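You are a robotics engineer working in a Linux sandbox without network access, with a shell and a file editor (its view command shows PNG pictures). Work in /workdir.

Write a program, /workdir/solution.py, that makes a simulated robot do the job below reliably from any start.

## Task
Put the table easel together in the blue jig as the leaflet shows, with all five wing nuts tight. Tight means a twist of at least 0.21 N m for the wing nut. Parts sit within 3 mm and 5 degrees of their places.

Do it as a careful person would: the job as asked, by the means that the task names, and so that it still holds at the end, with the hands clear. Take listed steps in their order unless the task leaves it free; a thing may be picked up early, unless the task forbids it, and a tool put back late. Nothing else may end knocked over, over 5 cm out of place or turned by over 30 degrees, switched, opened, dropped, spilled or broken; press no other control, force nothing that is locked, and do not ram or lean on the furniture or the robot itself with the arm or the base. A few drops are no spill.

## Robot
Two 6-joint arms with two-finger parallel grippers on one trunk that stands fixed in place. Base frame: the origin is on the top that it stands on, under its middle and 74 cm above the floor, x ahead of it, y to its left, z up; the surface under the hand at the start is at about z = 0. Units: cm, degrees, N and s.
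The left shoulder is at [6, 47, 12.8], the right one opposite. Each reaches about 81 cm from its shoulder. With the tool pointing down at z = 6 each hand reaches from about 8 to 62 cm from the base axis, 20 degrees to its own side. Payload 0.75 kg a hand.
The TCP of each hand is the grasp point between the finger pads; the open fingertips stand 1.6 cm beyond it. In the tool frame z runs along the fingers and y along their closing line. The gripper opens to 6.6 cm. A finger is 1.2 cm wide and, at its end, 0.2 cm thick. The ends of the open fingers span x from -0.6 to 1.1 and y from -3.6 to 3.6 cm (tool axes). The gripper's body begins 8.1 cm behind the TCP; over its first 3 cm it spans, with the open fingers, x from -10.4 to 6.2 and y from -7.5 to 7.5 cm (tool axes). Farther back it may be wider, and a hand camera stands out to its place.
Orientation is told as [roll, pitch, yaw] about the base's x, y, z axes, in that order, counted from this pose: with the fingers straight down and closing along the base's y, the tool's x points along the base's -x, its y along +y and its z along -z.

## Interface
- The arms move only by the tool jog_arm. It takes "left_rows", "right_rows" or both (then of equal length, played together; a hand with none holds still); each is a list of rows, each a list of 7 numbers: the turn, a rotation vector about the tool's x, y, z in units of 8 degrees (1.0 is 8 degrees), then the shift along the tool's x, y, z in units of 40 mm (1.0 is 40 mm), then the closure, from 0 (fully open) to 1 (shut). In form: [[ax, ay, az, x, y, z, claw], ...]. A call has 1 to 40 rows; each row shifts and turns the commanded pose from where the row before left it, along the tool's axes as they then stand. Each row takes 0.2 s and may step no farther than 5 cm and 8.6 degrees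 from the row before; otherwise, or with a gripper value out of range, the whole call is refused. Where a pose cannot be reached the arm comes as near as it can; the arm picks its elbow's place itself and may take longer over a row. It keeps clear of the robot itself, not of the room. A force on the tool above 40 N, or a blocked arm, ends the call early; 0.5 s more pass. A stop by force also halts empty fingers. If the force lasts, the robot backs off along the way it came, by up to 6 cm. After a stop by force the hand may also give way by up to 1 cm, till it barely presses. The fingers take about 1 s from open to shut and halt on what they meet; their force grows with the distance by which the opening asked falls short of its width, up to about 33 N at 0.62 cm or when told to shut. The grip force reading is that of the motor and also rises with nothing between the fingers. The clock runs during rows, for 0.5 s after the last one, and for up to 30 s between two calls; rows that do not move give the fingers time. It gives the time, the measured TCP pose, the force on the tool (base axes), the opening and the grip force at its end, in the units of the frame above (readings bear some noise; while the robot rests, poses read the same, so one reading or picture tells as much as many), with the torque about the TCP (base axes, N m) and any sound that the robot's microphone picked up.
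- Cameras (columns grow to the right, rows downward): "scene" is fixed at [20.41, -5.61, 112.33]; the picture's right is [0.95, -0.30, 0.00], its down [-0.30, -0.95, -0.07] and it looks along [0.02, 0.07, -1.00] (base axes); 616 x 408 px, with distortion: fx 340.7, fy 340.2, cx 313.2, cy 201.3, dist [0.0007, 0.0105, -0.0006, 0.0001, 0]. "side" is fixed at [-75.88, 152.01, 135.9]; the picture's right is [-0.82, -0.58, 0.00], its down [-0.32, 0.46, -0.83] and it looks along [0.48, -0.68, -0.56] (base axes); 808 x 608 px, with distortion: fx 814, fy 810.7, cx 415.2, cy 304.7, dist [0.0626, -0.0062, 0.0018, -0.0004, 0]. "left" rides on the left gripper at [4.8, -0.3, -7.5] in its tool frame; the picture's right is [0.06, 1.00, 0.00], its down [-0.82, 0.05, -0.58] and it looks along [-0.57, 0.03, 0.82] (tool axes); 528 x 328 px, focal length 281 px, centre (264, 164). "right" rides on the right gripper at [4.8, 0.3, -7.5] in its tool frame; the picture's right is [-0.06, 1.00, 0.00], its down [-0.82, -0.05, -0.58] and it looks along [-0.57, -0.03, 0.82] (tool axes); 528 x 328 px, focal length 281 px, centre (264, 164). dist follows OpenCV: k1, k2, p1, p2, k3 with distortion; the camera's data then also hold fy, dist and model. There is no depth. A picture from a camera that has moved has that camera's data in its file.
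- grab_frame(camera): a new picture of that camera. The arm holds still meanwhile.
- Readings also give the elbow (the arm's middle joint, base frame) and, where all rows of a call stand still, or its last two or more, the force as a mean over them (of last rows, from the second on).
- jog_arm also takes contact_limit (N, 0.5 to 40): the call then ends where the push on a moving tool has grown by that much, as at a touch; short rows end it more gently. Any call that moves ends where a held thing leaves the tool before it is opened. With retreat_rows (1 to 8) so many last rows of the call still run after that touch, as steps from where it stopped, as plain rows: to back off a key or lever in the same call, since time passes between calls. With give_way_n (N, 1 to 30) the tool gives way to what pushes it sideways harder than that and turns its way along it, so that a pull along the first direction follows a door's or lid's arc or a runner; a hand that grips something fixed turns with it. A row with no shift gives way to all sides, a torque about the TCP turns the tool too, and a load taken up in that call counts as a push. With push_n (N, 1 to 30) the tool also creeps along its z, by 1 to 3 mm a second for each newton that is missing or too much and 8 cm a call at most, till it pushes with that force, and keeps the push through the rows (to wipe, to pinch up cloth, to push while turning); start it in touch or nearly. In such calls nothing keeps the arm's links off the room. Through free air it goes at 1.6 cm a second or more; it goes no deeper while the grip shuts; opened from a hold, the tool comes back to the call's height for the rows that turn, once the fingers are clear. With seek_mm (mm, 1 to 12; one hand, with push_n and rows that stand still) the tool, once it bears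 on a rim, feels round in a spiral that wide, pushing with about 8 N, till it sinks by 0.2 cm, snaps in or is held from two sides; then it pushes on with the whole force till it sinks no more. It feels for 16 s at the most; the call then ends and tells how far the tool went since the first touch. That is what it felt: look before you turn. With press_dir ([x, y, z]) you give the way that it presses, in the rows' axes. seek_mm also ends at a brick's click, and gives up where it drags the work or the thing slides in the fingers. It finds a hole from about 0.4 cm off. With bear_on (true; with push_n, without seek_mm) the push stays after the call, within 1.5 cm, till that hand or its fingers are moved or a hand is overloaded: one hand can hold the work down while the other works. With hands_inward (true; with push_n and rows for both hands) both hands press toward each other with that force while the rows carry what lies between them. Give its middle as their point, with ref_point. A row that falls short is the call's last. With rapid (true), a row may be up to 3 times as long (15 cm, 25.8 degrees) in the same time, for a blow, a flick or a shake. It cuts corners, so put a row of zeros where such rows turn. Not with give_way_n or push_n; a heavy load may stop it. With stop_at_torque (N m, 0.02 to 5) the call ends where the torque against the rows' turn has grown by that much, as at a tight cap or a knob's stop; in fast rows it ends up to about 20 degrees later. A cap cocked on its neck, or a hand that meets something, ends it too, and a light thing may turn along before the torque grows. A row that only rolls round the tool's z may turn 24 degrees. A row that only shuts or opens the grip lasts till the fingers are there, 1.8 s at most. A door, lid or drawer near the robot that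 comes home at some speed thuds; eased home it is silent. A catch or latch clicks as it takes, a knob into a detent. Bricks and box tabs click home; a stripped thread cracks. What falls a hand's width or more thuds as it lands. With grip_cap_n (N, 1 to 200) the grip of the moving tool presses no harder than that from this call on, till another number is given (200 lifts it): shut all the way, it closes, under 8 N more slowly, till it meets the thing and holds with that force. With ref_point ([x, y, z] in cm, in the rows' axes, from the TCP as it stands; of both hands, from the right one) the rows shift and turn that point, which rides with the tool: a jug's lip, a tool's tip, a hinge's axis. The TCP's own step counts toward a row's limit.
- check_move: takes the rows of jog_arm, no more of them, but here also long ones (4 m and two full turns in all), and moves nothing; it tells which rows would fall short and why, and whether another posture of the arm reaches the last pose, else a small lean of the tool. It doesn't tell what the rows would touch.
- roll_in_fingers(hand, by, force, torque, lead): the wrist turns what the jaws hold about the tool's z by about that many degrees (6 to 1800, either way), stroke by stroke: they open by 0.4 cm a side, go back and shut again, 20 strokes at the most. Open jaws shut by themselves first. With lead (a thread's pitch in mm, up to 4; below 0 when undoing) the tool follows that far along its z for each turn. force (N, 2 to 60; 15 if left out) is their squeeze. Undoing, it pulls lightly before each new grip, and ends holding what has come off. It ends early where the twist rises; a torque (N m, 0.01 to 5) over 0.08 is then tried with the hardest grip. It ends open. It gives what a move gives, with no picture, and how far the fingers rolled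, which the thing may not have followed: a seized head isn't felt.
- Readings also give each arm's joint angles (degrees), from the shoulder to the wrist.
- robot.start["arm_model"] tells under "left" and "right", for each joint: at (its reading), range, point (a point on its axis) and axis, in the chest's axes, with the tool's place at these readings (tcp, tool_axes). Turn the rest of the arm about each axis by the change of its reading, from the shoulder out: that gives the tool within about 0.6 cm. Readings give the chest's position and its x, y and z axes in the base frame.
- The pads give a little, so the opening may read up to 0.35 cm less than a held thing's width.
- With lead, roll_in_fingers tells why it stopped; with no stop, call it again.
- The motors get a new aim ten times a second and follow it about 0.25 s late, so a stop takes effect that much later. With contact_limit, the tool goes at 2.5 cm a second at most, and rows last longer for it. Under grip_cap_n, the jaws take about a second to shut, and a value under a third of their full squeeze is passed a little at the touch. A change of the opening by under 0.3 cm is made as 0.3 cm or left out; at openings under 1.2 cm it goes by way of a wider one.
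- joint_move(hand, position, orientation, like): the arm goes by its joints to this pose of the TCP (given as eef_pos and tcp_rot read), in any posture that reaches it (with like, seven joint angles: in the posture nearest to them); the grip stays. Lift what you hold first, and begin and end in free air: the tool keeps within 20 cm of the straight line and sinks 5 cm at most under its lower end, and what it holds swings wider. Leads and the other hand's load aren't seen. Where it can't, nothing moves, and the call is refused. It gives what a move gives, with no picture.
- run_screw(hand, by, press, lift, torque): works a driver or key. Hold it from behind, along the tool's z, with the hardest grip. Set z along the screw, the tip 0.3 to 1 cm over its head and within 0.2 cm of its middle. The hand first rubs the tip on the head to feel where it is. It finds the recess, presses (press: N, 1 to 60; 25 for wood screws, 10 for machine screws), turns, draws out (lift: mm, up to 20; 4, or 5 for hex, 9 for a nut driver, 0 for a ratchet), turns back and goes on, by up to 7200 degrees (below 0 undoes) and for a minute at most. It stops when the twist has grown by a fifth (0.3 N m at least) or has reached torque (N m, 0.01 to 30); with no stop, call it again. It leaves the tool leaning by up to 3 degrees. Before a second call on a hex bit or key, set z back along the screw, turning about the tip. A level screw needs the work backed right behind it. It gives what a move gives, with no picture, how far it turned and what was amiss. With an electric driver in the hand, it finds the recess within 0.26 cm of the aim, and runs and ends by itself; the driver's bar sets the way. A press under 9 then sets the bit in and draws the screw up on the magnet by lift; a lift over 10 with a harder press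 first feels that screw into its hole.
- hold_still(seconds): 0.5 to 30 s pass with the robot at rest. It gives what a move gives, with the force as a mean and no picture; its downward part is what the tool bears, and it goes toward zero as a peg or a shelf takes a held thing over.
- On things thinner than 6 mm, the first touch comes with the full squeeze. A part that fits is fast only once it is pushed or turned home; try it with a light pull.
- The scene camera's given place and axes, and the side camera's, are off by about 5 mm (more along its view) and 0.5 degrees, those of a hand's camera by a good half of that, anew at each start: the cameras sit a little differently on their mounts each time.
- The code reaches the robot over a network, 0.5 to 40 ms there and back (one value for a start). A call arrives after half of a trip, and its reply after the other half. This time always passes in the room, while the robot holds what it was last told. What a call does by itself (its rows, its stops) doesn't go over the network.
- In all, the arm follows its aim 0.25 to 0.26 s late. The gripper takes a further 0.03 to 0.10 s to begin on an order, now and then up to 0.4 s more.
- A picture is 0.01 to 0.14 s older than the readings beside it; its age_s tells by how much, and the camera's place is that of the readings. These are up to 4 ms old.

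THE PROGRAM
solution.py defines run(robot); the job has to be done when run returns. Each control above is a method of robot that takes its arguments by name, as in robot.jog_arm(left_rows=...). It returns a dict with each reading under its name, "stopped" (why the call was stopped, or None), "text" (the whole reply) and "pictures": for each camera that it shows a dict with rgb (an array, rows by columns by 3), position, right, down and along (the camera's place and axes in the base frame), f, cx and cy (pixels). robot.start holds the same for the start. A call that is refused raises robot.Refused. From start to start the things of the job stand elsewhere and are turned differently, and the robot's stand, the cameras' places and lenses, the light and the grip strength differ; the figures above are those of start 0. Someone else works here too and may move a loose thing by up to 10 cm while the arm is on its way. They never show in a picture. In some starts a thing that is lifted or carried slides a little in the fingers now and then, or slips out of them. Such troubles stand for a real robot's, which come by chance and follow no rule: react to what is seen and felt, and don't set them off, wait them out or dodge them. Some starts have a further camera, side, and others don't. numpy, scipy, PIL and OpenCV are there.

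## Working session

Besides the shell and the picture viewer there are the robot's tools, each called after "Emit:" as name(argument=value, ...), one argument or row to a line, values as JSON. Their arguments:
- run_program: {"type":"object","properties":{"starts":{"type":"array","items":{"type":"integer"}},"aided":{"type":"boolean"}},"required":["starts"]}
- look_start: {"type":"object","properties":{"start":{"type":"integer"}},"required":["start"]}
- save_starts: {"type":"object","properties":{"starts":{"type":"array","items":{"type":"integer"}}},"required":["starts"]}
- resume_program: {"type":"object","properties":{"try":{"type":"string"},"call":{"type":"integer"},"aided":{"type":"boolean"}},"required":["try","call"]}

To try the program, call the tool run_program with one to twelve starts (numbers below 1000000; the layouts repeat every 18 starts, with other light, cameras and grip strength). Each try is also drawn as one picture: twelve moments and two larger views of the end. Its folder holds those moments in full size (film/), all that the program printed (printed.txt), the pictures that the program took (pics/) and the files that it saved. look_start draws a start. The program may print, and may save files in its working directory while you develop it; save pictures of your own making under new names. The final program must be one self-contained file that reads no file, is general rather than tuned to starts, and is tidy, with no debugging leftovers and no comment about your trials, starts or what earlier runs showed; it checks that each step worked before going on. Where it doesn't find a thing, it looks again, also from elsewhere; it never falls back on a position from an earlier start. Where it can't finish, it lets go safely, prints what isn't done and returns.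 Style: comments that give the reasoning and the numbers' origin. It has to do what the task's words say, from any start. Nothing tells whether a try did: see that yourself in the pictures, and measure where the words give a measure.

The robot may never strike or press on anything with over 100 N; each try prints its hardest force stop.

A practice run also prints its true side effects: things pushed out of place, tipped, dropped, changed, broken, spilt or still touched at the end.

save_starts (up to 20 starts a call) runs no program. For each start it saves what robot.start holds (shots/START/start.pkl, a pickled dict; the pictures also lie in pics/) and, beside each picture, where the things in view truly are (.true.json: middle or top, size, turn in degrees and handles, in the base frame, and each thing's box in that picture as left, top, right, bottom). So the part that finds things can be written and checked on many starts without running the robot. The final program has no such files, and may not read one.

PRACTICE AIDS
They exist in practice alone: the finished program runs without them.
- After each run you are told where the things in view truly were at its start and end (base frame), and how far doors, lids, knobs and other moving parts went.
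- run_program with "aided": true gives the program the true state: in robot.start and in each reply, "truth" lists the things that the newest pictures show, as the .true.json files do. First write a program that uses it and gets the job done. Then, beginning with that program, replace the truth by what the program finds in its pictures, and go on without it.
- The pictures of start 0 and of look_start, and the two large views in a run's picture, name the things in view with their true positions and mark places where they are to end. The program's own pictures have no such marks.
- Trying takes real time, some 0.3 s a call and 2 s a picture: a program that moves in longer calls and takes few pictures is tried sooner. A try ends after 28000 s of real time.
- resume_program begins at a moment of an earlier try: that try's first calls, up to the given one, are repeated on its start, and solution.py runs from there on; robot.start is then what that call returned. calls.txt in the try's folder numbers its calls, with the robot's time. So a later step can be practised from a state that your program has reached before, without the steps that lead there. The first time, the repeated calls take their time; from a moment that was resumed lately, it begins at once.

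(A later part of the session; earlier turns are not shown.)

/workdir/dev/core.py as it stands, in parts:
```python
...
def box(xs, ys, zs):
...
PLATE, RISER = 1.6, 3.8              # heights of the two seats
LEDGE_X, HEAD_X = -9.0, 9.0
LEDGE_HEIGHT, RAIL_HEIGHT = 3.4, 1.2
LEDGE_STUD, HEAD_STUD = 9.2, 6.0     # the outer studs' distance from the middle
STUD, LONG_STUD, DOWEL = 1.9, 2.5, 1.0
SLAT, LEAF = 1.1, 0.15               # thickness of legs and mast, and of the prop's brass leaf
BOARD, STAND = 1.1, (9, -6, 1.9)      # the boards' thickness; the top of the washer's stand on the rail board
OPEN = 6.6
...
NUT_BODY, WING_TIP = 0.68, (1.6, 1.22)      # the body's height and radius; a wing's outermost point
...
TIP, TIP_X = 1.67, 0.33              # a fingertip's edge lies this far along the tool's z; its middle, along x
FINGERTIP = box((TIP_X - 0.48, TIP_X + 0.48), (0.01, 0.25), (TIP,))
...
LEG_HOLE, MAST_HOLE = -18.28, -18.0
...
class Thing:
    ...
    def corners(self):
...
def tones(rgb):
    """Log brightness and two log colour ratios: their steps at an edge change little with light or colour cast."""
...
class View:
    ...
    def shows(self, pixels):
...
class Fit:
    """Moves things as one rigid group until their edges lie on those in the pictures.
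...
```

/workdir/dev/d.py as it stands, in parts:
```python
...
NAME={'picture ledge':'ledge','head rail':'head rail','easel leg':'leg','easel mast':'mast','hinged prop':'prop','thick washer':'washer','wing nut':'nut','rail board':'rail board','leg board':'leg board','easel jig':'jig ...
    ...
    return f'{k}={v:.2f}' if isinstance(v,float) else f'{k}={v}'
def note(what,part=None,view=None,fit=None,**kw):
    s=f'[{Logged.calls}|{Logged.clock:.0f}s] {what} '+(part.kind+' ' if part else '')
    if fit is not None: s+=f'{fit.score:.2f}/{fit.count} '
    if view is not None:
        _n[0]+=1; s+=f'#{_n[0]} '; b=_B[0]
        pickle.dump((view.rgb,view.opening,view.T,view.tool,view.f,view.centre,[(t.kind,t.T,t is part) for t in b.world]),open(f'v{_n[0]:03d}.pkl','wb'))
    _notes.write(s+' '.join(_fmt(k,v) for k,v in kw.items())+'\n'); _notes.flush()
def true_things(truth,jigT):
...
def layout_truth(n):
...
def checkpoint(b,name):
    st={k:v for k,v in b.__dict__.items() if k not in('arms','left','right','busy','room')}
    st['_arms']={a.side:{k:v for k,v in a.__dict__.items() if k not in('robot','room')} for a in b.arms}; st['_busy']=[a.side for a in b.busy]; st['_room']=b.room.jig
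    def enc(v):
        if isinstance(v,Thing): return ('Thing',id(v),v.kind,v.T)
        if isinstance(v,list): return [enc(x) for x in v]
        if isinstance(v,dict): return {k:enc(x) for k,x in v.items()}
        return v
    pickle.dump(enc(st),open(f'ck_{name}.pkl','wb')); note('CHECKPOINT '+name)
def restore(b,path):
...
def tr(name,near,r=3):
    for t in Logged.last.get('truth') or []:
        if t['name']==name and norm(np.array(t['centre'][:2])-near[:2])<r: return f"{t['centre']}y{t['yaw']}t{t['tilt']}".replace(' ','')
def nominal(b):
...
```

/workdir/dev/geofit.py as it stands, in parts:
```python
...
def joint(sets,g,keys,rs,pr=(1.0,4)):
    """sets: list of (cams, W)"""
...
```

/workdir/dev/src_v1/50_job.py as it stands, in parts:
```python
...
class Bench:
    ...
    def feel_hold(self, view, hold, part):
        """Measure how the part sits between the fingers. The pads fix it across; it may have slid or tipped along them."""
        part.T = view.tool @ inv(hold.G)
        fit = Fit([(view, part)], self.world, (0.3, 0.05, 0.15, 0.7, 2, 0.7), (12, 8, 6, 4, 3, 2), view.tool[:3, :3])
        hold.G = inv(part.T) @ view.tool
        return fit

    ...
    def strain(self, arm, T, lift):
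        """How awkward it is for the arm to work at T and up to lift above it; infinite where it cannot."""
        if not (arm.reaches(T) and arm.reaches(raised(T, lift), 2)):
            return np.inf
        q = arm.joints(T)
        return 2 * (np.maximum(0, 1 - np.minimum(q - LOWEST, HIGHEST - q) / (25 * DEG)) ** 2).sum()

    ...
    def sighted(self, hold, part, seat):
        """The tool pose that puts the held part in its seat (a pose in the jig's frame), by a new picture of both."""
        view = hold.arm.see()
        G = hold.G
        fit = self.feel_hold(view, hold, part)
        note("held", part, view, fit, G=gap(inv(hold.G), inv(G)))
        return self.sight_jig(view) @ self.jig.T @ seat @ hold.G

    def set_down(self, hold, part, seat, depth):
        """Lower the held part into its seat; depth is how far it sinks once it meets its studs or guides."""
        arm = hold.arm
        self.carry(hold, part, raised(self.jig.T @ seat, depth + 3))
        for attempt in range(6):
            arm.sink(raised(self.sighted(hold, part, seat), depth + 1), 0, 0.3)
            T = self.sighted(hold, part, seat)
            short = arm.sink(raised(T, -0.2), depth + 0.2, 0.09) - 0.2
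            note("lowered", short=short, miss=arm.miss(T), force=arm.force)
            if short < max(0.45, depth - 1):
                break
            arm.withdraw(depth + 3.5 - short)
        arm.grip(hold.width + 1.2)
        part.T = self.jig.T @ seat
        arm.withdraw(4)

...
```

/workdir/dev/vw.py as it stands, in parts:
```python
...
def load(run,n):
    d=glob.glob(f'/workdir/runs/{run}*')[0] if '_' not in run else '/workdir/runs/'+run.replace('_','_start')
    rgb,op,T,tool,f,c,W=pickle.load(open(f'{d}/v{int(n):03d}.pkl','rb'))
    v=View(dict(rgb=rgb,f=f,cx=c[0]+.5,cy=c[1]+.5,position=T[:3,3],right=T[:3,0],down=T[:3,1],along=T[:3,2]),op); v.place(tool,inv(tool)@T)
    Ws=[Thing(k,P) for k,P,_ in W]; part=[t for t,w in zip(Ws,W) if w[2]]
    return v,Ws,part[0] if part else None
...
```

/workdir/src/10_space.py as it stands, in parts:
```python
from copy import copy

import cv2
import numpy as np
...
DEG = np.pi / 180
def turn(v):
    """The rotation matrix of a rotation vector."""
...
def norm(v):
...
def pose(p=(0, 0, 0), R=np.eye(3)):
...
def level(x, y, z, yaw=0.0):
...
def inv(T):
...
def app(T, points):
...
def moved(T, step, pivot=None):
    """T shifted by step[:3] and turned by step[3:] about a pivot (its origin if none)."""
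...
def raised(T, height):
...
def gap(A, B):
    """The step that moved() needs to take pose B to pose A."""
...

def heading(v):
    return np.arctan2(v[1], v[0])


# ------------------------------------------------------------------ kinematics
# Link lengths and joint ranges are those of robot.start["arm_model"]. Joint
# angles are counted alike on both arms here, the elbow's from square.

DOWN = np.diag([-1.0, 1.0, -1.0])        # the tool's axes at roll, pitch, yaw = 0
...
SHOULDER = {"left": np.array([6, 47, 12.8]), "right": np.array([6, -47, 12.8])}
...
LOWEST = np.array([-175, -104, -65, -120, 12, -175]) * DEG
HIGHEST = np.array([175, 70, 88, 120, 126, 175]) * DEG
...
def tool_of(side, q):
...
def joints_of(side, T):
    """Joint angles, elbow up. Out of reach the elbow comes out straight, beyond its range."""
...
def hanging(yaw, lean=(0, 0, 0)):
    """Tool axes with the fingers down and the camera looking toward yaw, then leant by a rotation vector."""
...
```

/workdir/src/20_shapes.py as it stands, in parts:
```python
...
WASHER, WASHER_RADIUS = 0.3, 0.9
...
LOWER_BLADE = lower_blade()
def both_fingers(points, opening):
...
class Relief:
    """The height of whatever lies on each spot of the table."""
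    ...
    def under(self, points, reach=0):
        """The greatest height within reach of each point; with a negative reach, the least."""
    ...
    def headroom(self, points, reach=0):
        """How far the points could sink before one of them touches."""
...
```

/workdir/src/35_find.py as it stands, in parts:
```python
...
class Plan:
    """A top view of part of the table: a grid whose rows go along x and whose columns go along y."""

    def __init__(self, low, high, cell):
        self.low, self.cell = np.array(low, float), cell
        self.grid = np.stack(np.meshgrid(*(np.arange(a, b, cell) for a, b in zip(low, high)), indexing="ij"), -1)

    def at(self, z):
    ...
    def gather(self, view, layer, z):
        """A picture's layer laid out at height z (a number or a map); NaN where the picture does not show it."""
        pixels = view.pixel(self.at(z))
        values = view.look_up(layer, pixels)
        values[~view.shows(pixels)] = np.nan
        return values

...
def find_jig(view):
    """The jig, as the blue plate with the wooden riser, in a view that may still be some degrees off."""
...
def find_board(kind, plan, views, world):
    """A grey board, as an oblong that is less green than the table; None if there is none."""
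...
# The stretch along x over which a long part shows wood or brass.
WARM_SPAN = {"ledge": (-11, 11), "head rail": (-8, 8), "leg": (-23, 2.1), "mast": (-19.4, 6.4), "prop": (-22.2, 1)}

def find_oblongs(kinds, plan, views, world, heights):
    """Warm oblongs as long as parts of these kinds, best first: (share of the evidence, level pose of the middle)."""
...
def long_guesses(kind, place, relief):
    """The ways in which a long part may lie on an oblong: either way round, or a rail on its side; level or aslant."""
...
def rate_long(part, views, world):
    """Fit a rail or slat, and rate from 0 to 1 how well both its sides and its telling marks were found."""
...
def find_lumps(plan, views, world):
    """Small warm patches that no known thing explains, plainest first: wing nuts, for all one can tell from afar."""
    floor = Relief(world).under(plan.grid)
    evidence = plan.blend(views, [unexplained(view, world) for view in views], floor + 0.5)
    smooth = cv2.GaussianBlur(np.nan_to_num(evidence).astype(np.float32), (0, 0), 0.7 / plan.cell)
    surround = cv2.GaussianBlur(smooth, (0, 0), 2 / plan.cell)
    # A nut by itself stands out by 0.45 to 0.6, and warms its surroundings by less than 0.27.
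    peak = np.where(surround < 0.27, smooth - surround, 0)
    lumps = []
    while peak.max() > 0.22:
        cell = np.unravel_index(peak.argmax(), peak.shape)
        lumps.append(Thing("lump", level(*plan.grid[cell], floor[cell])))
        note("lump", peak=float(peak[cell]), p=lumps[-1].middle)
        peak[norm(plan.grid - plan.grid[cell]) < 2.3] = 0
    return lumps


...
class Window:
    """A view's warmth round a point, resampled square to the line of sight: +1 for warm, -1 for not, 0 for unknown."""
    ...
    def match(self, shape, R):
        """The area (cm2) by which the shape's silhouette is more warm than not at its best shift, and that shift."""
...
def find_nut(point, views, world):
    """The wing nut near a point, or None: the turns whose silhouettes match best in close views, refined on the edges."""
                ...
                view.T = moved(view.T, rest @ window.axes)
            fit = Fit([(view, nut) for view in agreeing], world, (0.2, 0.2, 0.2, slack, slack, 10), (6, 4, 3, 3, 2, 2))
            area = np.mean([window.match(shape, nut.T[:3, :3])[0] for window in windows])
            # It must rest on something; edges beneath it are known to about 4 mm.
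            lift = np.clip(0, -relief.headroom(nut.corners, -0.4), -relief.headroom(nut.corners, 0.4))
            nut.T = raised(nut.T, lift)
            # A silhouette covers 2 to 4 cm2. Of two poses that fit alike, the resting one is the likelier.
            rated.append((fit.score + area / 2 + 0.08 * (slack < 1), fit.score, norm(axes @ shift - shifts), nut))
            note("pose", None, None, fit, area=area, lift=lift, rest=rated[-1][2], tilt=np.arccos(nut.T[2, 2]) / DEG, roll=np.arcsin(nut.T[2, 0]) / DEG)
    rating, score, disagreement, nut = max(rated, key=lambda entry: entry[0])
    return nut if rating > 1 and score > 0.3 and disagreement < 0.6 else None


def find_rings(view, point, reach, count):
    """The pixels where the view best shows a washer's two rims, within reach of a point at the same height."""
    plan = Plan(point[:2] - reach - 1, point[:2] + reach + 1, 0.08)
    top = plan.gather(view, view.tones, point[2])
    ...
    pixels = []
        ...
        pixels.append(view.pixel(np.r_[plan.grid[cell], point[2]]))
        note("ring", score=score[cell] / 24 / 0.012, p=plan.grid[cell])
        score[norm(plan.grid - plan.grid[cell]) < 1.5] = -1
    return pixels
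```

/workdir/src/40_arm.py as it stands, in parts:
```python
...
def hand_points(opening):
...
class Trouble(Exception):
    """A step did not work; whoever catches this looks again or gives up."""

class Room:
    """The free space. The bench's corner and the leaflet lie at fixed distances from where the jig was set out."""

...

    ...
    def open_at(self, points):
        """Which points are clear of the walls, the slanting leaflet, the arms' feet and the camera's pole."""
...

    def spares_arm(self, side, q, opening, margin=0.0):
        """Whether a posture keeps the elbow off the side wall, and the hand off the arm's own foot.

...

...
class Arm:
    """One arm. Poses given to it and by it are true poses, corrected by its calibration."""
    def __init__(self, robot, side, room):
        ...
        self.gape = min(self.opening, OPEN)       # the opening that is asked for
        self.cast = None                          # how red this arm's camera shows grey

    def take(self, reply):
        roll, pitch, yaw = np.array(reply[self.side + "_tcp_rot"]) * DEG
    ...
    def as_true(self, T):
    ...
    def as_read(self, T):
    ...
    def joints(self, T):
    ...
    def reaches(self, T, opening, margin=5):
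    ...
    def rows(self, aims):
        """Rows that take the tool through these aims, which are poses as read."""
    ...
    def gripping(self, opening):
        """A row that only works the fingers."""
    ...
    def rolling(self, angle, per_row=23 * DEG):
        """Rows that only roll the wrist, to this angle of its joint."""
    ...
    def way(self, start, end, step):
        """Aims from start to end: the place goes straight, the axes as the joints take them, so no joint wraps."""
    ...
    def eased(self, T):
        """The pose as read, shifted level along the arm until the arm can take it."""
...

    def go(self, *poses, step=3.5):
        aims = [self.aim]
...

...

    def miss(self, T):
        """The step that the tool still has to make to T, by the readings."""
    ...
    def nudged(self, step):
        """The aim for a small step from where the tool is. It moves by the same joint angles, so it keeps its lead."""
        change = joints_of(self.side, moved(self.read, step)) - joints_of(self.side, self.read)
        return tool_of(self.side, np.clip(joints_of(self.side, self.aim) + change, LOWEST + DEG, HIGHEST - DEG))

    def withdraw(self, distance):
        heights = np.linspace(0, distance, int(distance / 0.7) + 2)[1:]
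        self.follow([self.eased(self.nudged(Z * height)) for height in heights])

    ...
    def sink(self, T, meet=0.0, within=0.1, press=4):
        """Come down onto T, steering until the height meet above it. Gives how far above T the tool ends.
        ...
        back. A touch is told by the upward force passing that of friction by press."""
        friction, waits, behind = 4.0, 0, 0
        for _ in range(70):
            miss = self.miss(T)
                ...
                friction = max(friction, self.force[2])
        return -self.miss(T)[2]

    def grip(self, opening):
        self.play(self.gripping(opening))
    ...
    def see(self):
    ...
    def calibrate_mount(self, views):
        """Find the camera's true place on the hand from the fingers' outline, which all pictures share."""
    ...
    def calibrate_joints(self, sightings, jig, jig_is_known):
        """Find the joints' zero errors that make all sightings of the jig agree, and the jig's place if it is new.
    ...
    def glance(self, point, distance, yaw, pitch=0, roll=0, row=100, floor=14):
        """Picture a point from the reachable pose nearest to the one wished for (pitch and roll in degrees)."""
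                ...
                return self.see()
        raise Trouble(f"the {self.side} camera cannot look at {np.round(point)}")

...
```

View /workdir/start0/pics/000_scene.png

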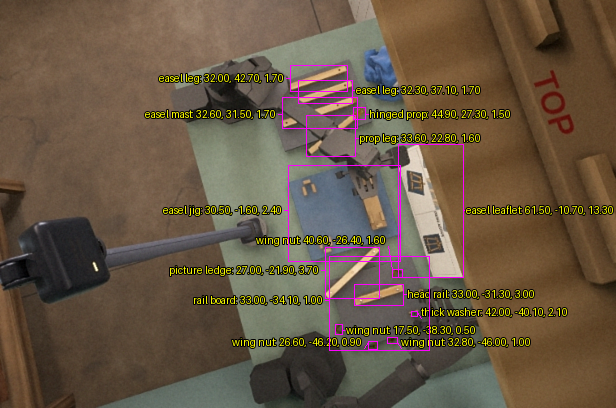

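View /workdir/start0/pics/000_side.png

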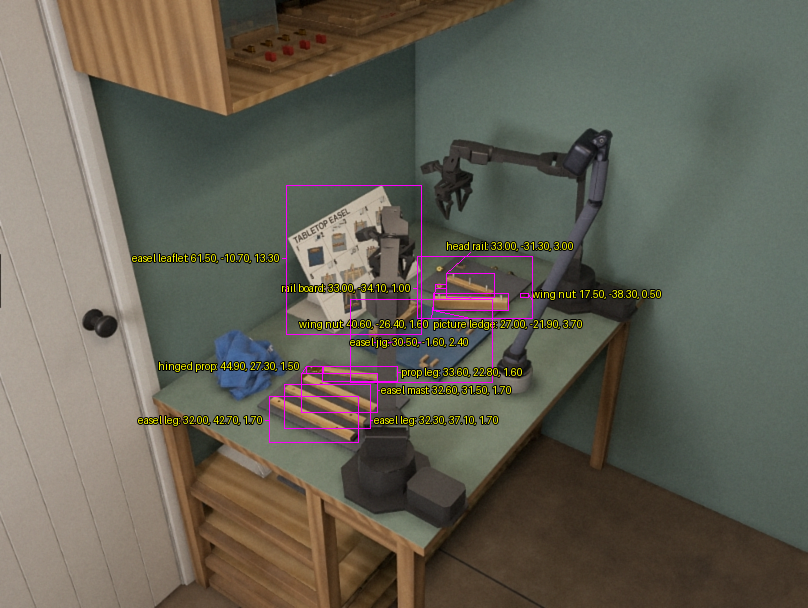

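```bash
cd /workdir && python - <<'EOF'
import re
p='src/10_space.py'; s=open(p).read()
s=s.replace("from copy import copy\n","from copy import copy\nfrom dataclasses import dataclass, replace\n")
s=s.replace('''def heading(v):
    return np.arctan2(v[1], v[0])
''','''def heading(v):
    return np.arctan2(v[1], v[0])


def tilt(T):
    """The angle in degrees between a pose's z axis and the vertical."""
    return np.arccos(np.clip(T[2, 2], -1, 1)) / DEG
''')
open(p,'w').write(s)

p='src/35_find.py'; s=open(p).read()
s=s.replace('''    def __init__(self, low, high, cell):
        self.low, self.cell = np.array(low, float), cell
        self.grid = np.stack(np.meshgrid(*(np.arange(a, b, cell) for a, b in zip(low, high)), indexing="ij"), -1)
''','''    def __init__(self, low, high, cell, room=None):
        self.low, self.high, self.cell = low, high, cell
        self.grid = np.stack(np.meshgrid(*(np.arange(a, b, cell) for a, b in zip(low, high)), indexing="ij"), -1)
        self.table = room.on_table(self.at(0)) if room else True

    def covers(self, point):
        return bool((point[:2] > self.low).all() and (point[:2] < self.high).all())
''')
s=s.replace("values[~view.shows(pixels)] = np.nan","values[~(view.shows(pixels) & self.table)] = np.nan")
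s=s.replace('''        note("lump", peak=float(peak[cell]), p=lumps[-1].middle)
''','')
s=s.replace('''            note("pose", None, None, fit, area=area, lift=lift, rest=rated[-1][2], tilt=np.arccos(nut.T[2, 2]) / DEG, roll=np.arcsin(nut.T[2, 0]) / DEG)
''','')
s=s.replace('''    return nut if rating > 1 and score''','''    note("nut?", nut, views[0], rating=rating, score=score, rest=disagreement, p=nut.middle, tilt=tilt(nut.T), roll=np.arcsin(nut.T[2, 0]) / DEG, tr=tr("wing nut", nut.middle))
    return nut if rating > 1 and score''')
s=s.replace('''        note("ring", score=score[cell] / 24 / 0.012, p=plan.grid[cell])
''','')
s+='''

def find_washer(view, point, reach, world):
    """The washer within reach of a point, lying on whatever is under it: (how well it fits, the thing)."""
    relief, rated = Relief(world), []
    for pixel in find_rings(view, point + Z * WASHER, reach, 4):
        place = point
        for _ in range(3):
            place = view.point(pixel, relief.under(place, 0.6) + WASHER) - Z * WASHER
        washer = Thing("washer", pose(place))
        fit = Fit([(view, washer)], world, (0.15, 0.15, 0.05, 1, 1, 0.1), (5, 4, 3, 2, 2))
        rated.append((fit.score * (fit.count > 20), washer))
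    return max(rated, key=lambda entry: entry[0])
'''
open(p,'w').write(s)

p='src/40_arm.py'; s=open(p).read()
s=s.replace('''    def spares_arm(''','''    def on_table(self, points):
        """Which points lie over open table; the floor beyond its edges is as warm in colour as wood."""
        return self.open_at(points) & (points[..., 0] > 3) & (points[..., 1] < self.jig[1] + 60)

    def spares_arm(''')
a=s.index("    def go(self"); b=s.index("    def miss(self")
s=s[:a]+'''    def course(self, poses, step):
        """The aims that lead through these poses."""
        aims = [self.eased(self.as_read(poses[0]))]
        for before, T in zip(poses, poses[1:]):
            if not np.allclose(before, T):
                aims += map(self.eased, self.way(aims[-1], self.eased(self.as_read(T)), step))
        return aims

    def faults(self, route, points):
        """At how many of a route's aims a joint would pass its range, or these points of the tool would touch."""
        count = 0
        for aim in self.course(route, 3):
            q, swept = joints_of(self.side, aim), app(self.as_true(aim), points)
            count += (3 * ((q < LOWEST) | (q > HIGHEST)).any() + (not self.room.open_at(swept).all())
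                      + (self.room.relief.headroom(swept, 1) < 0.6))
        return count

    def travel(self, T, height, load=np.zeros((0, 3)), step=3.5):
        """Up to at least this height, across, and down to T. load lists points of what the tool carries.

        Where the direct way would touch something, the tool goes higher, or does its turning over open ground."""
        here, points = self.as_true(self.aim), np.vstack([hand_points(self.gape), load])
        best = np.inf, None
        for yard, lift in ((0, 0), (0, 3), (18, 0), (33, 0), (18, 4), (33, 4), (0, 7)):
            start, end = (raised(P, max(0, height + lift - P[2, 3])) for P in (here, T))
            over = self.room.jig[0] - 3, np.sign(SHOULDER[self.side][1]) * yard, max(start[2, 3], end[2, 3])
            route = [start, pose(over, start[:3, :3]), pose(over, end[:3, :3]), end] if yard else [start, end]
            best = min(best, (self.faults(route, points), route), key=lambda entry: entry[0])
            if best[0] == 0:
                break
        if best[0]: note("route", faults=int(best[0]), n=len(best[1]))
        self.follow(self.course([here, *best[1], T], step))

'''+s[b:]
s=s.replace('''        friction, waits, behind = 4.0, 0, 0
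''','''        friction, waits, behind = 4.0, 0, 0.0
''')
s=s.replace('''        return -self.miss(T)[2]

    def grip''','''        self.pressed = behind / 0.8
        return -self.miss(T)[2]

    def grip''')
s=s.replace('''        self.cast = None                          # how red this arm's camera shows grey
''','''        self.cast = None                          # how red this arm's camera shows grey
        self.pressed = 0.0                        # how far the last descent's aim went on after the touch
''')
s=s.replace('''        return tool_of(self.side, np.clip(joints_of(self.side, self.aim) + change, LOWEST + DEG, HIGHEST - DEG))
''','''        return self.eased(tool_of(self.side, np.clip(joints_of(self.side, self.aim) + change, LOWEST + DEG, HIGHEST - DEG)))
''')
s=s.replace("self.follow([self.eased(self.nudged(Z * height)) for height in heights])","self.follow([self.nudged(Z * height) for height in heights])")
open(p,'w').write(s)
EOF
cat > src/50_look.py <<'EOF'

# ------------------------------------------------------------------ keeping track of things

LONG_PARTS = {"ledge": 1, "head rail": 1, "leg": 2, "mast": 1, "prop": 1}


class Bench:
    """Both arms, and what is known of the things around them."""

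    def __init__(self, robot):
        self.jig, self.built, self.loose, self.boards = None, [], [], []
        self.room = Room(self.world)
        self.right, self.left = self.arms = [Arm(robot, side, self.room) for side in ("right", "left")]
        self.busy = set(self.arms)
        self.last_seen = {}

    def world(self, but=None):
        return [thing for thing in [self.jig] + self.built + self.loose + self.boards if thing and thing is not but]

    def forget(self, thing):
        self.loose = [other for other in self.loose if other is not thing]

    def use(self, arm):
        """Send the other arm out of the way, to a place over its own side of the table."""
        for other in self.busy - {arm}:
            s = np.sign(SHOULDER[other.side][1])
            other.travel(pose((30, s * 36, 24), hanging(-s * 20 * DEG)), 20)
        self.busy = {arm} - {None}
        return arm

    def onlooker(self, point):
        """The arm on a point's side of the table, ready to look; near the middle, the one that is at work."""
        arm = max(self.arms, key=lambda arm: point[1] * np.sign(SHOULDER[arm.side][1]) + 12 * (arm in self.busy))
        self.use(arm).gape = OPEN
        return arm

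    # -------------------------------------------------------------- the jig

    def calibrate(self, arm):
        """Look at the jig from six sides, to find the errors of this arm's joints and camera."""
        self.use(arm).grip(OPEN)
        known, s = self.jig is not None, np.sign(SHOULDER[arm.side][1])
        middle = np.array([30, -4, PLATE])
        views = [arm.glance(middle, 36, arm.bearing(middle), row=130)]
        arm.calibrate_mount(views)
        seen = find_jig(views[0])
        fit = Fit([(views[0], seen)], [], (2, 2, 2, 4, 4, 4), (20, 16, 12, 10, 8, 6, 4, 3, 2, 2))
        sightings, scores = [(views[0], seen.T, fit.information)], [fit.score]
        if not known:
            self.jig = Thing("jig", seen.T)
        arm.calibrate_joints(sightings, self.jig, known)
        for x, y, distance, swing, pitch, roll in ((7, 5, 21, -55, 0, 0), (6, -2, 24, 10, -20, 0), (-7, -4, 23, -25, 0, 20),
                                                   (-7, 6, 20, 60, 0, 0), (0, 6, 24, 140, 15, -15)):
            if not known:
                self.room.jig = self.jig.T[:2, 3]
            point = app(self.jig.T, (x, s * y, 2))
            views.append(arm.glance(point, distance, arm.bearing(point) - s * swing * DEG, pitch, roll))
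            seen = Thing("jig", self.jig.T)
            fit = Fit([(views[-1], seen)], [], (1, 1, 1, 2, 2, 2), (14, 10, 8, 6, 4, 3, 2, 2))
            scores.append(fit.score)
            if fit.score > 0.5:
                sightings.append((views[-1], seen.T, fit.information))
                arm.calibrate_joints(sightings, self.jig, known)
        mount = arm.calibrate_mount(views)
        misfit = arm.calibrate_joints(sightings, self.jig, known)
        note("calibrated", scores=np.array(scores + [mount]), misfit=misfit, jig=self.jig.T[:2, 3])

    def sight_jig(self, view, others=()):
        """The rigid step that takes the jig, with all that is built in it, to where this view shows it.

        It is mostly this posture's share of the calibration error. A step too
        large for that means that the jig has slid, and its place is updated."""
        group = [self.jig] + self.built
        for doubt, radii in (((0.15, 0.15, 0.1, 0.1, 0.1, 0.3), (8, 6, 4, 3, 2, 2)),
                             ((1, 1, 0.1, 0.1, 0.1, 3), (24, 20, 14, 10, 6, 4, 3, 2))):
            seen = [Thing(thing.kind, thing.T) for thing in group]
            fit = Fit([(view, thing) for thing in seen], seen + self.loose + self.boards + list(others), doubt, radii)
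            if fit.score > 0.55:
                break
        if fit.score < 0.6: note("jig", None, view, fit, moved=gap(seen[0].T, self.jig.T))
        if fit.score < 0.45:
            return np.eye(4)
        flat = level(*seen[0].T[:2, 3], 0, heading(seen[0].T[:3, 0]))
        if norm(app(flat, self.jig.shape.corners) - self.jig.corners).max() > 0.5:
            slide = flat @ inv(self.jig.T)
            note("JIG SLID", None, view, fit, by=gap(flat, self.jig.T))
            for thing in group:
                thing.T = slide @ thing.T
        return seen[0].T @ inv(self.jig.T)

    # -------------------------------------------------------------- from afar

    def overview(self, arm, points, yaws):
        """Far pictures of these points, and the plan of the table round them."""
        self.use(arm).gape = OPEN
        views = [arm.glance((*point, 2), 38, yaw, 12, row=60) for point, yaw in zip(points, yaws)]
        if arm.cast is None:
            # Most of what an overview shows is grey board and grey-green table.
            arm.cast = np.median([np.median(view.tones[view.open, 1]) for view in views])
            for view in views:
                view.cast = arm.cast
        return views, Plan(np.min(points, 0) - 23, np.max(points, 0) + 23, 0.25, self.room)

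    def side_view(self, arm):
        s = np.sign(SHOULDER[arm.side][1])
        points = [self.room.jig + (1 + 6 * (-1) ** k, s * (24.5 + 7 * k)) for k in range(4)]
        return self.overview(arm, points, [-s * 90 * DEG] * 4)

    def round_view(self, point):
        arm = self.onlooker(point)
        return self.overview(arm, [point[:2]] * 3, arm.bearing(point) + np.array([-60, 0, 60]) * DEG)

    def survey(self, arm, board, kinds):
        """Find a board and the parts that lie on an arm's side."""
        views, plan = self.side_view(arm)
        self.boards += filter(None, [find_board(board, plan, views, self.world())])
        self.review(views, plan, kinds)

    def lacking(self, kinds):
        return [kind for kind in kinds if sum(thing.kind == kind for thing in self.built + self.loose) < LONG_PARTS[kind]]

    def review(self, views, plan, kinds=LONG_PARTS):
        """Bring the map up to date: drop what is no longer where it was, and take in what is new."""
        for part in [thing for thing in self.loose if plan.covers(thing.middle) and thing.kind != "washer"]:
            seen = Thing(part.kind, part.T)
            rating = rate_long(seen, views, self.world(part)) if part.kind in LONG_PARTS else 0
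            if part.kind in LONG_PARTS: note("still?", part, rating=rating, moved=norm(seen.corners - part.corners).max())
            if rating < 0.4 or norm(seen.corners - part.corners).max() > 1.2:
                self.forget(part)
        tried = []
        while self.lacking(kinds) and len(tried) < 8:
            # Parts lie on the table or a board; one that has been dropped may lie across the jig.
            heights = (2, 4.5, 7) if self.built else (2,)
            places = [(share, place) for share, place in find_oblongs(self.lacking(kinds), plan, views, self.world(), heights)
                      if share > 0.3 and all(norm(place[:2, 3] - other[:2, 3]) > 1.5 for other in tried)]
            if not places:
                break
            tried.append(places[0][1])
            note("oblong", None, views[len(tried) % len(views)], share=float(places[0][0]), p=tried[-1][:3, 3], yaw=heading(tried[-1][:3, 0]) / DEG)
            self.identify(tried[-1], self.lacking(kinds))
        self.add_lumps(plan, views)

    def add_lumps(self, plan, views):
        """Warm patches that are neither a known thing nor a rim of one count as lumps."""
        known = [thing for thing in self.built + self.loose if thing.kind in ("nut", "lump")]
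        lumps = [lump for lump in find_lumps(plan, views, self.world())
                 if all(norm(lump.middle[:2] - other.middle[:2]) > 2.1 for other in known)]
        if lumps: note("lumps", at=" ".join("%.0f,%.0f,%.0f" % tuple(lump.T[:3, 3]) for lump in lumps))
        self.loose += lumps

    # -------------------------------------------------------------- from near

    def close_views(self, point, distance, yaw, spread, pitch, row):
        """Two pictures of a point, from either side of yaw; none if the camera cannot get there."""
        arm = self.onlooker(point)
        yaw = arm.bearing(point) if yaw is None else min(
            yaw + np.arange(-2, 3) * np.pi, key=lambda either: abs(either - arm.bearing(point)))
        try:
            views = [arm.glance(point, distance, yaw + s * spread * DEG, pitch, row=row, floor=10) for s in (-1, 1)]
        except Unreachable:
            return []
        for board in self.boards:
            seen = Thing(board.kind, board.T)
            fit = Fit([(view, seen) for view in views], self.world(board), (0.4, 0.4, 0.01, 0.02, 0.02, 1), (10, 8, 6, 4, 3, 2))
            if fit.count > 30 and fit.score > 0.4:
                board.T = seen.T
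        return views

    def identify(self, place, kinds):
        """Find out which long part lies on an oblong and which way round, with its length across the pictures."""
        views = self.close_views(place[:3, 3], 24, heading(place[:3, 1]), 25, 5, 90)
        rated = [(rate_long(part, views, self.world()), part)
                 for kind in kinds for part in long_guesses(kind, place, self.room.relief) if views]
        rating, part = max(rated, key=lambda entry: entry[0], default=(0, None))
        if rating > 0.45:
            self.loose.append(part)
        if views: note("is", part, views[0], p=part.middle, tilt=tilt(part.T), all=" ".join("%s%.2f" % (t.kind[:3], r) for r, t in sorted(rated, key=lambda e: -e[0])[:4]), second=dump(views[1]))

    def examine(self, thing):
        """The wing nut that lies at or near a thing's place, which it replaces in the map; or None."""
        self.forget(thing)
        views = self.close_views(thing.middle, 17, None, 50, -8, 130)
        if not views:
            return None
        plan = Plan(thing.middle[:2] - 7, thing.middle[:2] + 7, 0.25, self.room)
        self.loose = [other for other in self.loose if other.kind != "lump" or norm(other.middle - thing.middle) > 5]
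        nut = find_nut(thing.middle, views, self.world())
        self.loose += filter(None, [nut])
        self.add_lumps(plan, views)
        dump(views[1])
        return nut

    def locate_washer(self):
        """Look on its stand or where it last was, then ever farther from there."""
        for washer in [thing for thing in self.loose if thing.kind == "washer"]:
            self.forget(washer)
        board = next((thing for thing in self.boards if thing.kind == "rail board"), self.jig)
        first = self.last_seen.get("washer", app(board.T, STAND))
        grid = first * (1, 1, 0) + np.array(box(np.arange(-4, 5) * 11, np.arange(-7, 8) * 11, (0,)))
        for point in sorted(grid[self.room.on_table(grid)], key=lambda point: norm(point - first))[:30]:
            point[2] = self.room.relief.under(point, 0.6)
            views = self.close_views(point, 20, None, 40, 0, 100)
            found = [find_washer(view, point, 7, self.world()) for view in views]
            if found: note("washer?", found[0][1], views[0], scores=np.array([f[0] for f in found]), a=found[0][1].middle, b=found[1][1].middle, second=dump(views[1]))
            if found and min(score for score, _ in found) > 0.45 and norm(found[0][1].middle - found[1][1].middle) < 0.8:
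                washer = Thing("washer", level(*(found[0][1].T + found[1][1].T)[:3, 3] / 2, heading(board.T[:3, 0])))
                self.loose.append(washer)
                return washer
        raise Trouble("the washer is nowhere to be seen")

    def locate(self, kind, avoid):
        """A loose part of this kind, the nearest to the jig first but last those at places to avoid."""
        if kind == "washer":
            return self.locate_washer()
        front = app(self.jig.T, (-14, 0, 0))
        for search in (None, lambda: self.side_view(self.right), lambda: self.round_view(self.jig.middle),
                       lambda: self.round_view(front), lambda: self.side_view(self.left)):
            if search:
                self.review(*search())
            for _ in range(10):
                parts = [thing for thing in self.loose if thing.kind == kind or (thing.kind, kind) == ("lump", "nut")]
                if not parts:
                    break
                part = min(parts, key=lambda thing: norm(thing.middle - self.jig.middle)
                           + 100 * sum(norm(thing.middle - place) < 2 for place in avoid))
                part = self.examine(part) if kind == "nut" else part
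                if part:
                    return part
        raise Trouble(f"no {kind} is to be seen")

    def refit(self, view, part):
        """Correct a loose part's place by a picture from just above it. Gives whether it is there."""
        world, before = self.world(part), part.middle
        if part.kind == "washer":
            score, seen = find_washer(view, part.T[:3, 3], 0.6, world)
            part.T = moved(part.T, (seen.middle - before) * (1, 1, 0))
            note("hover", part, view, score=score, moved=part.middle - before)
            return score > 0.4
        if part.kind == "nut":
            # Its wings are so thin that their edges are told apart only once the silhouette is in place.
            window = Window(view, before, world)
            area, shift = window.match(part.shape, part.T[:3, :3])
            part.T = moved(part.T, view.point(view.pixel(before + shift @ window.axes), before[2]) - before)
            fit = Fit([(view, part)], world, (0.1, 0.1, 0.01, 0.1, 0.1, 4), (5, 4, 3, 2, 2))
            note("hover", part, view, fit, area=area, moved=part.middle - before)
            return area > 1 and fit.score > 0.3
        fit = Fit([(view, part)], world, (0.5, 0.5, 0.15, 1, 1, 2), (20, 14, 10, 6, 4, 3, 2, 2))
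        note("hover", part, view, fit, marks=fit.marks, moved=part.middle - before)
        return fit.score > 0.45
EOF
cat > src/60_handle.py <<'EOF'

# ------------------------------------------------------------------ ways to hold things

WIDTH = {"ledge": 2.0, "head rail": 2.2, "leg": 2.0, "mast": 2.2, "prop": 1.8, "washer": 2 * WASHER_RADIUS, "nut": 2 * NUT_BODY}
CARRY = 8.8      # a carried part's underside stays this high: above the tallest stud with its nut
AROUND = np.arange(12) * 30 * DEG


@dataclass(eq=False)
class Hold:
    """One way to hold a part. G is the tool's pose in the part's frame; the lower the cost, the safer the hold."""
    G: np.ndarray
    width: float
    cost: float
    firm: bool = True            # whether the pads square the part up, so that its pose in the hand is known
    arm: Arm = None
    opening: float = OPEN        # of the fingers on their way down
    goal: np.ndarray = None      # the part's pose at the end of the move

    def plus(self, cost, **changes):
        return replace(self, cost=self.cost + cost, **changes)


def cheapest(holds):
    return min(holds, key=lambda hold: hold.cost, default=None)


def pinch(point, yaw, lean):
    """The tool pose with the pads over a point and their lowest corners at its height, the camera looking toward yaw.

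    A negative lean (degrees, about the closing line) lowers the camera's side of the hand."""
    R = hanging(yaw) @ turn(Y * lean * DEG)
    T = pose(point - R @ (TIP_X - 0.48 * np.clip(lean / 40, -1, 1), 0, TIP), R)
    return raised(T, point[2] - app(T, FINGERTIP)[:, 2].min())


def holds_across(kind, places, yaws, leans):
    """Holds across a rail or slat; the first place and an upright hand are best."""
    height = 1.9 if kind == "ledge" else 0.25      # clear of the jig's guides, or of what a slat lies on
    return [Hold(pinch(np.array([x, 0, height]), yaw, lean), WIDTH[kind], 0.1 * abs(x - places[0]) + (lean / 40) ** 2)
            for x in places for yaw in yaws for lean in leans]


def seating_holds(kind):
    """The holds in which a part can be put into its seat while the camera sees both."""
    if kind in ("ledge", "head rail"):
        return [hold for yaw, s in ((0, 1), (np.pi, -1))
                for hold in holds_across(kind, s * np.array([1.0, -0.5, 2.5]), (yaw,), (0, -10, 10, -20, 20, -30))]
    if kind in LONG_PARTS:
        places = (-10, -12, -8, -14) if kind == "prop" else (LEG_HOLE if kind == "leg" else MAST_HOLE) + np.array([2.5, 1.5, 4])
        return holds_across(kind, places, (0,), (0, -10, 10, -20))
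    if kind == "washer":
        # On its stand the fingers can go down past it on both sides; elsewhere they go down to the ground.
        return [Hold(pinch(Z * height, yaw, lean), WIDTH[kind], cost + (lean / 20) ** 2) for lean in (0, -8, 8, -15, 15)
                for height, yaws, cost in ((-0.3, (0, np.pi), 0), (0, AROUND, 1.5)) for yaw in yaws]
    # A nut is held by its body, with the wrist's axis through its wings, so that rolling the wrist turns it.
    holds = []
    for yaw in (0, np.pi):
        for lean in (0, -4, 4, -7, 7, -10, 10, -13, 13):
            T = pinch(np.zeros(3), yaw, lean)
            holds.append(Hold(moved(T, -app(T, (0.1, 0, TIP - 1)) * (1, 1, 0)), WIDTH[kind], (lean / 8) ** 2))
    return holds


def shifting_holds(part, ground):
    """Any holds that will do for laying a part somewhere else as it is."""
    if part.kind in LONG_PARTS:
        return holds_across(part.kind, part.shape.middle[0] + np.array([0, -3, 3, -6, 6, -9]), (0, np.pi), (0, -15, 15, -30))
    holds = []
    for yaw in heading(part.T[:3, 0]) + np.arange(24) * 15 * DEG:
        # A nut is pinched best along its wings or across them, and round its body; else toward one wing.
        skew = abs(np.sin(2 * (yaw - heading(part.T[:3, 0])))) * (part.kind == "nut")
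        line, along = turn(Z * yaw)[:, 1], turn(Z * yaw)[:, 0]
        spread = (part.corners - part.middle) @ line
        for off in (0, -0.7, 0.7) if part.kind == "nut" else (0,):
            point = part.middle + line * (spread.max() + spread.min()) / 2 + along * off
            for rise, lean in ((rise, lean) for rise in (0, 0.3, 0.6, 1.1) for lean in (0, -15, 15, -30, 30)):
                if ground + rise < part.corners[:, 2].max() - 0.25 and (rise == 0 or abs(lean) < 20):
                    T = pinch(np.r_[point[:2], ground + rise], yaw, lean)
                    holds.append(Hold(inv(part.T) @ T, np.ptp(spread), 2 * skew + 3 * abs(off) + 2 * rise + (lean / 30) ** 2, False))
    return holds


def righting_holds(part, ground):
    """Holds along the x axis of a part that lies on its side, about which the hand can then swing it upright.

    The gripper's body lets the hand lean by 35 degrees to one side and by 55 to the other."""
    if part.kind != "nut":
        foot = Z * (part.shape.solids[0].corners[:, 2].max() + 0.15)
        return [Hold(pinch(foot, yaw, lean), 0.5, (lean / 60) ** 2, False)
                for yaw in (np.pi / 2, -np.pi / 2) for lean in (30, 40, 45, -40, -48, -55)]
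    point, yaw = np.r_[app(part.T, Z * WING_TIP[1])[:2], ground], heading(np.cross(part.T[:3, 0], Z))
    return [Hold(inv(part.T) @ pinch(point, yaw + swing, lean), 2 * WING_TIP[0], (lean / 40) ** 2, False)
            for swing in (0, np.pi) for lean in (0, 15, 25, 30, 35, -15, -30, -40, -46, -52)]


# ------------------------------------------------------------------ moving things

class Hands(Bench):
    def __init__(self, robot):
        super().__init__(robot)
        self.part = self.hold = None      # what is being worked on, and how it is held
        self.taken_at = None              # the tool's pose when it last closed on a part
        self.mishaps = []                 # such poses that did not work out

    # -------------------------------------------------------------- planning

    def strain(self, arm, T, opening, lift):
        """How awkward it is for the arm to work at T and up to lift above it; infinite where it cannot."""
        if not (arm.reaches(T, opening) and arm.reaches(raised(T, lift), opening, 2)):
            return np.inf
        q = arm.joints(T)
        return 2 * (np.maximum(0, 1 - np.minimum(q - LOWEST, HIGHEST - q) / (25 * DEG)) ** 2).sum()

    def with_arms(self, holds):
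        return [replace(hold, arm=arm) for hold in holds for arm in self.arms]

    def takes(self, start, holds, relief, slack=3.0):
        """Those of the holds that can take a part lying at start, each with an opening that the neighbours allow."""
        found, limit = [], np.inf
        for hold in sorted(holds, key=lambda hold: hold.cost):
            T = start @ hold.G
            if hold.cost > limit:
                break
            if norm(T[:2, 3] - SHOULDER[hold.arm.side][:2]) > 75:
                continue
            for play, margin, cost in ((1.8, 0.4, 0), (1.2, 0.4, 0.3), (1.2, 0.2, 0.8), (0.8, 0.2, 1.3), (0.8, 0, 2.5)):
                fingers = np.vstack([both_fingers(LOWER_BLADE, hold.width + share * play) for share in (0, 1)])
                if relief.headroom(app(T, fingers), margin) > -0.12:
                    cost += self.strain(hold.arm, T, hold.width + play, 3)
                    if cost < np.inf:
                        cost += sum(norm(gap(T, other) * (1, 1, 1, 8, 8, 8)) < 1.5 for other in self.mishaps)
                        found.append(hold.plus(cost, opening=hold.width + play))
                        limit = min(limit, found[-1].cost + slack)
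                        break
        return found

    def delivers(self, holds, goals, lift=3):
        """Those of the holds that can bring a part to one of the goals (cost, pose), each with its best goal."""
        found = []
        for hold in holds:
            best = np.inf, None
            for cost, goal in goals:
                if cost < best[0] and norm(goal[:2, 3] - SHOULDER[hold.arm.side][:2]) < 90:
                    cost += self.strain(hold.arm, goal @ hold.G, hold.width + 1.2, lift)
                    best = min(best, (cost, goal), key=lambda entry: entry[0])
            if best[0] < np.inf:
                found.append(hold.plus(best[0], goal=best[1]))
        return found

    def berths(self, part, relief):
        """Level poses (cost, pose) of a long part's middle where it is borne on both sides and has nothing in its way."""
        low, high = part.shape.corners.min(0) - part.shape.middle, part.shape.corners.max(0) - part.shape.middle
        own = np.array(box(np.arange(low[0] - 1.5, high[0] + 1.5, 0.4), np.linspace(low[1] - 1.5, high[1] + 1.5, 9), (0,)))
        spread = np.minimum(0.25 * (high - low), 3)[:2]
        places = [(0, 0), (-19, 0), (-21, 0)] + [(x, s * y) for x in (0, 6, -6) for y in (25, 30, 35, 40) for s in (1, -1)]
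        for x, y in places:
            for yaw in (90, -90) if y == 0 else (0, 90, 180, -90):
                T = self.jig.T @ level(x, y, 0, yaw * DEG)
                heights = relief.under(app(T, own))
                bearing = own[heights > heights.max() - 0.15, :2]
                if (bearing.min(0) < -spread).all() and (bearing.max(0) > spread).all() and self.room.on_table(app(T, own)).all():
                    yield 0.0, raised(T, heights.max())

    def clearings(self, relief):
        """Level poses (cost, pose) for a small part on flat ground: best with room around and at an easy reach."""
        points = Plan((8, -50), (55, 50), 2).at(0).reshape(-1, 3)
        points[:, 2] = relief.under(points)
        reach = np.min([norm(points[:, :2] - shoulder[:2]) for shoulder in SHOULDER.values()], 0)
        drops, walls = ((np.array([abs(relief.under(points, s * r) - points[:, 2]) > 0.1 for r in radii]))
                        for s, radii in ((-1, (1.8, 3)), (1, (2.4, 4, 6))))
        cost = drops[1] + walls[1] + 0.5 * walls[2] + ((reach - 34) / 16) ** 2
        usable = ~drops[0] & ~walls[0] & self.room.on_table(points) & self.room.on_table(points + 3 * X)
        return [(c, level(*point, yaw)) for c, point in zip(cost[usable], points[usable]) for yaw in AROUND]

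    def best_shift(self, part, holds, stances, onward=None):
        """The cheapest hold, with its goal, for laying a part down elsewhere in one of the stances (cost, turn).

        With onward, a list of holds, the part must then lie so that one of those can take it."""
        relief = Relief(self.world(part))
        holds = sorted(self.takes(part.T, self.with_arms(holds), relief), key=lambda hold: hold.cost)[:12]
        spots = self.berths(part, relief) if part.kind in LONG_PARTS else self.clearings(relief)
        options = []
        for extra, R in stances:
            stance = pose(-R @ part.shape.middle * (1, 1, 0) - Z * (part.shape.corners @ R.T)[:, 2].min(), R)
            options += [(cost + extra + norm(spot[:3, 3] - part.middle) / 40, spot, stance) for cost, spot in spots]
        best, least = None, holds and holds[0].cost + (cheapest(onward).cost if onward else 0)
        for cost, spot, stance in sorted(options, key=lambda option: option[0]) if holds else ():
            if best and least + cost > best.cost - 0.3:
                break
            later = cheapest(self.takes(spot @ stance, onward, relief, 0)) if onward else None
            if later or not onward:
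                best = cheapest(self.delivers(holds, [(cost + (later.cost if later else 0), spot @ stance)]) + [best] * bool(best))
        return best

    def plan_shift(self, part, onward):
        """How to bring a part nearer to being taken to its seat: stand it up, hand it over or lay it in the open."""
        ground = min(part.corners[:, 2].min(), Relief(self.world(part)).under(part.middle, 0.4))
        as_it_is = [(0, turn(Z * -heading(part.T[:3, 0])) @ part.T[:3, :3])]
        if tilt(part.T) < 25:
            holds = shifting_holds(part, ground) + (seating_holds(part.kind) if part.kind == "nut" else [])
            return self.best_shift(part, holds, [(0, np.eye(3))], onward) or self.best_shift(part, holds, [(0, np.eye(3))])
        # Let go at up to 50 degrees, a nut rights itself; the ledge at up to 28.
        rests = (0, 15, 25, 32, 39) if part.kind == "nut" else (0, 10, 18)
        stances = [((rest / 25) ** 2, turn(X * rest * DEG * np.sign(part.T[2, 1]))) for rest in rests]
        hold = self.best_shift(part, righting_holds(part, ground), stances) if abs(part.T[2, 0]) < 0.25 else None
        return hold or (part.kind not in LONG_PARTS and self.best_shift(part, shifting_holds(part, ground), as_it_is))

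    # -------------------------------------------------------------- doing

    def pick(self, part, hold):
        arm, small = self.use(hold.arm), part.kind not in LONG_PARTS
        self.taken_at = part.T @ hold.G
        arm.gape = hold.opening
        arm.travel(raised(self.taken_at, 4.5), CARRY + 3)
        if not self.refit(arm.see(), part):
            self.forget(part)
            raise Trouble(f"the {part.kind} is no longer where it was")
        T = part.T @ hold.G
        # Small parts lie so low that the fingers go down until they touch the ground.
        grounded = small and Relief(self.world(part)).headroom(app(T, both_fingers(FINGERTIP, hold.opening))) < 0.15
        short = arm.sink(raised(T, -0.35 * grounded), 0.5 + 0.2 * grounded, 0.12 if small else 0.2) - 0.35 * grounded
        if short > 0.55:
            raise Trouble(f"the fingers met something {short:.1f} cm too high beside the {part.kind}")
        arm.grip(0)
        note("gripped", part, short=short, opening=arm.opening, miss=arm.miss(T), pressed=arm.pressed, F=arm.force[2])
        # The pads give by up to 0.35 cm.
        if not (hold.width - 0.45 < arm.opening < hold.width + 0.2 if hold.firm else arm.opening > 0.06):
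            raise Trouble(f"the fingers did not close on the {part.kind}")
        # The pads turn the part square to themselves and take it to the middle; the rest stays as it was.
        slip = gap(inv(T) @ raised(arm.T, -short * grounded), np.eye(4))
        hold.G = hold.G @ moved(np.eye(4), slip * (1, 0, 1, 0, 1, 0))
        self.forget(part)
        self.hold, self.taken_at = hold, arm.T
        arm.withdraw(3)

    def carry(self, goal):
        """Bring the held part to goal, low over everything else."""
        arm, there = self.hold.arm, goal @ self.hold.G
        load = app(inv(self.hold.G), self.part.shape.corners)
        height = CARRY + max(T[2, 3] - app(T, load)[:, 2].min() for T in (arm.T, there))
        arm.travel(there, height, load, 2.5)

    def let_go(self, lift=3):
        hold, self.hold = self.hold, None
        self.part.T = hold.arm.T @ inv(hold.G)
        hold.arm.grip(max(hold.arm.opening + 1.3, hold.opening * (not hold.firm)))
        hold.arm.withdraw(lift)

    def lay(self, goal):
        """Put the held part down at goal. One that is to right itself is let go just short of the ground."""
        arm, part = self.hold.arm, self.part
        self.carry(raised(goal, 2))
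        beyond = 0.2 if self.hold.firm else -0.05
        short = arm.sink(raised(goal, -beyond) @ self.hold.G, 0.2, 0.3)
        note("laid", part, short=short - beyond, pressed=arm.pressed, opening=arm.opening, F=arm.force[2])
        self.let_go()
        part.T = raised(part.T, beyond - short)
        if tilt(goal) < 45 and abs(goal[2, 0]) < 0.01:
            part.T = level(*part.T[:2, 3], part.corners[:, 2].min(), heading(part.T[:3, 0]))
        self.loose.append(part)

    def fetch(self, kind, goals):
        """Take a part of this kind in a hold that can bring it to one of the goals, after shifting it if need be."""
        onward = self.delivers(self.with_arms(seating_holds(kind)), goals, 2.5 if kind == "nut" else 4)
        if not onward:
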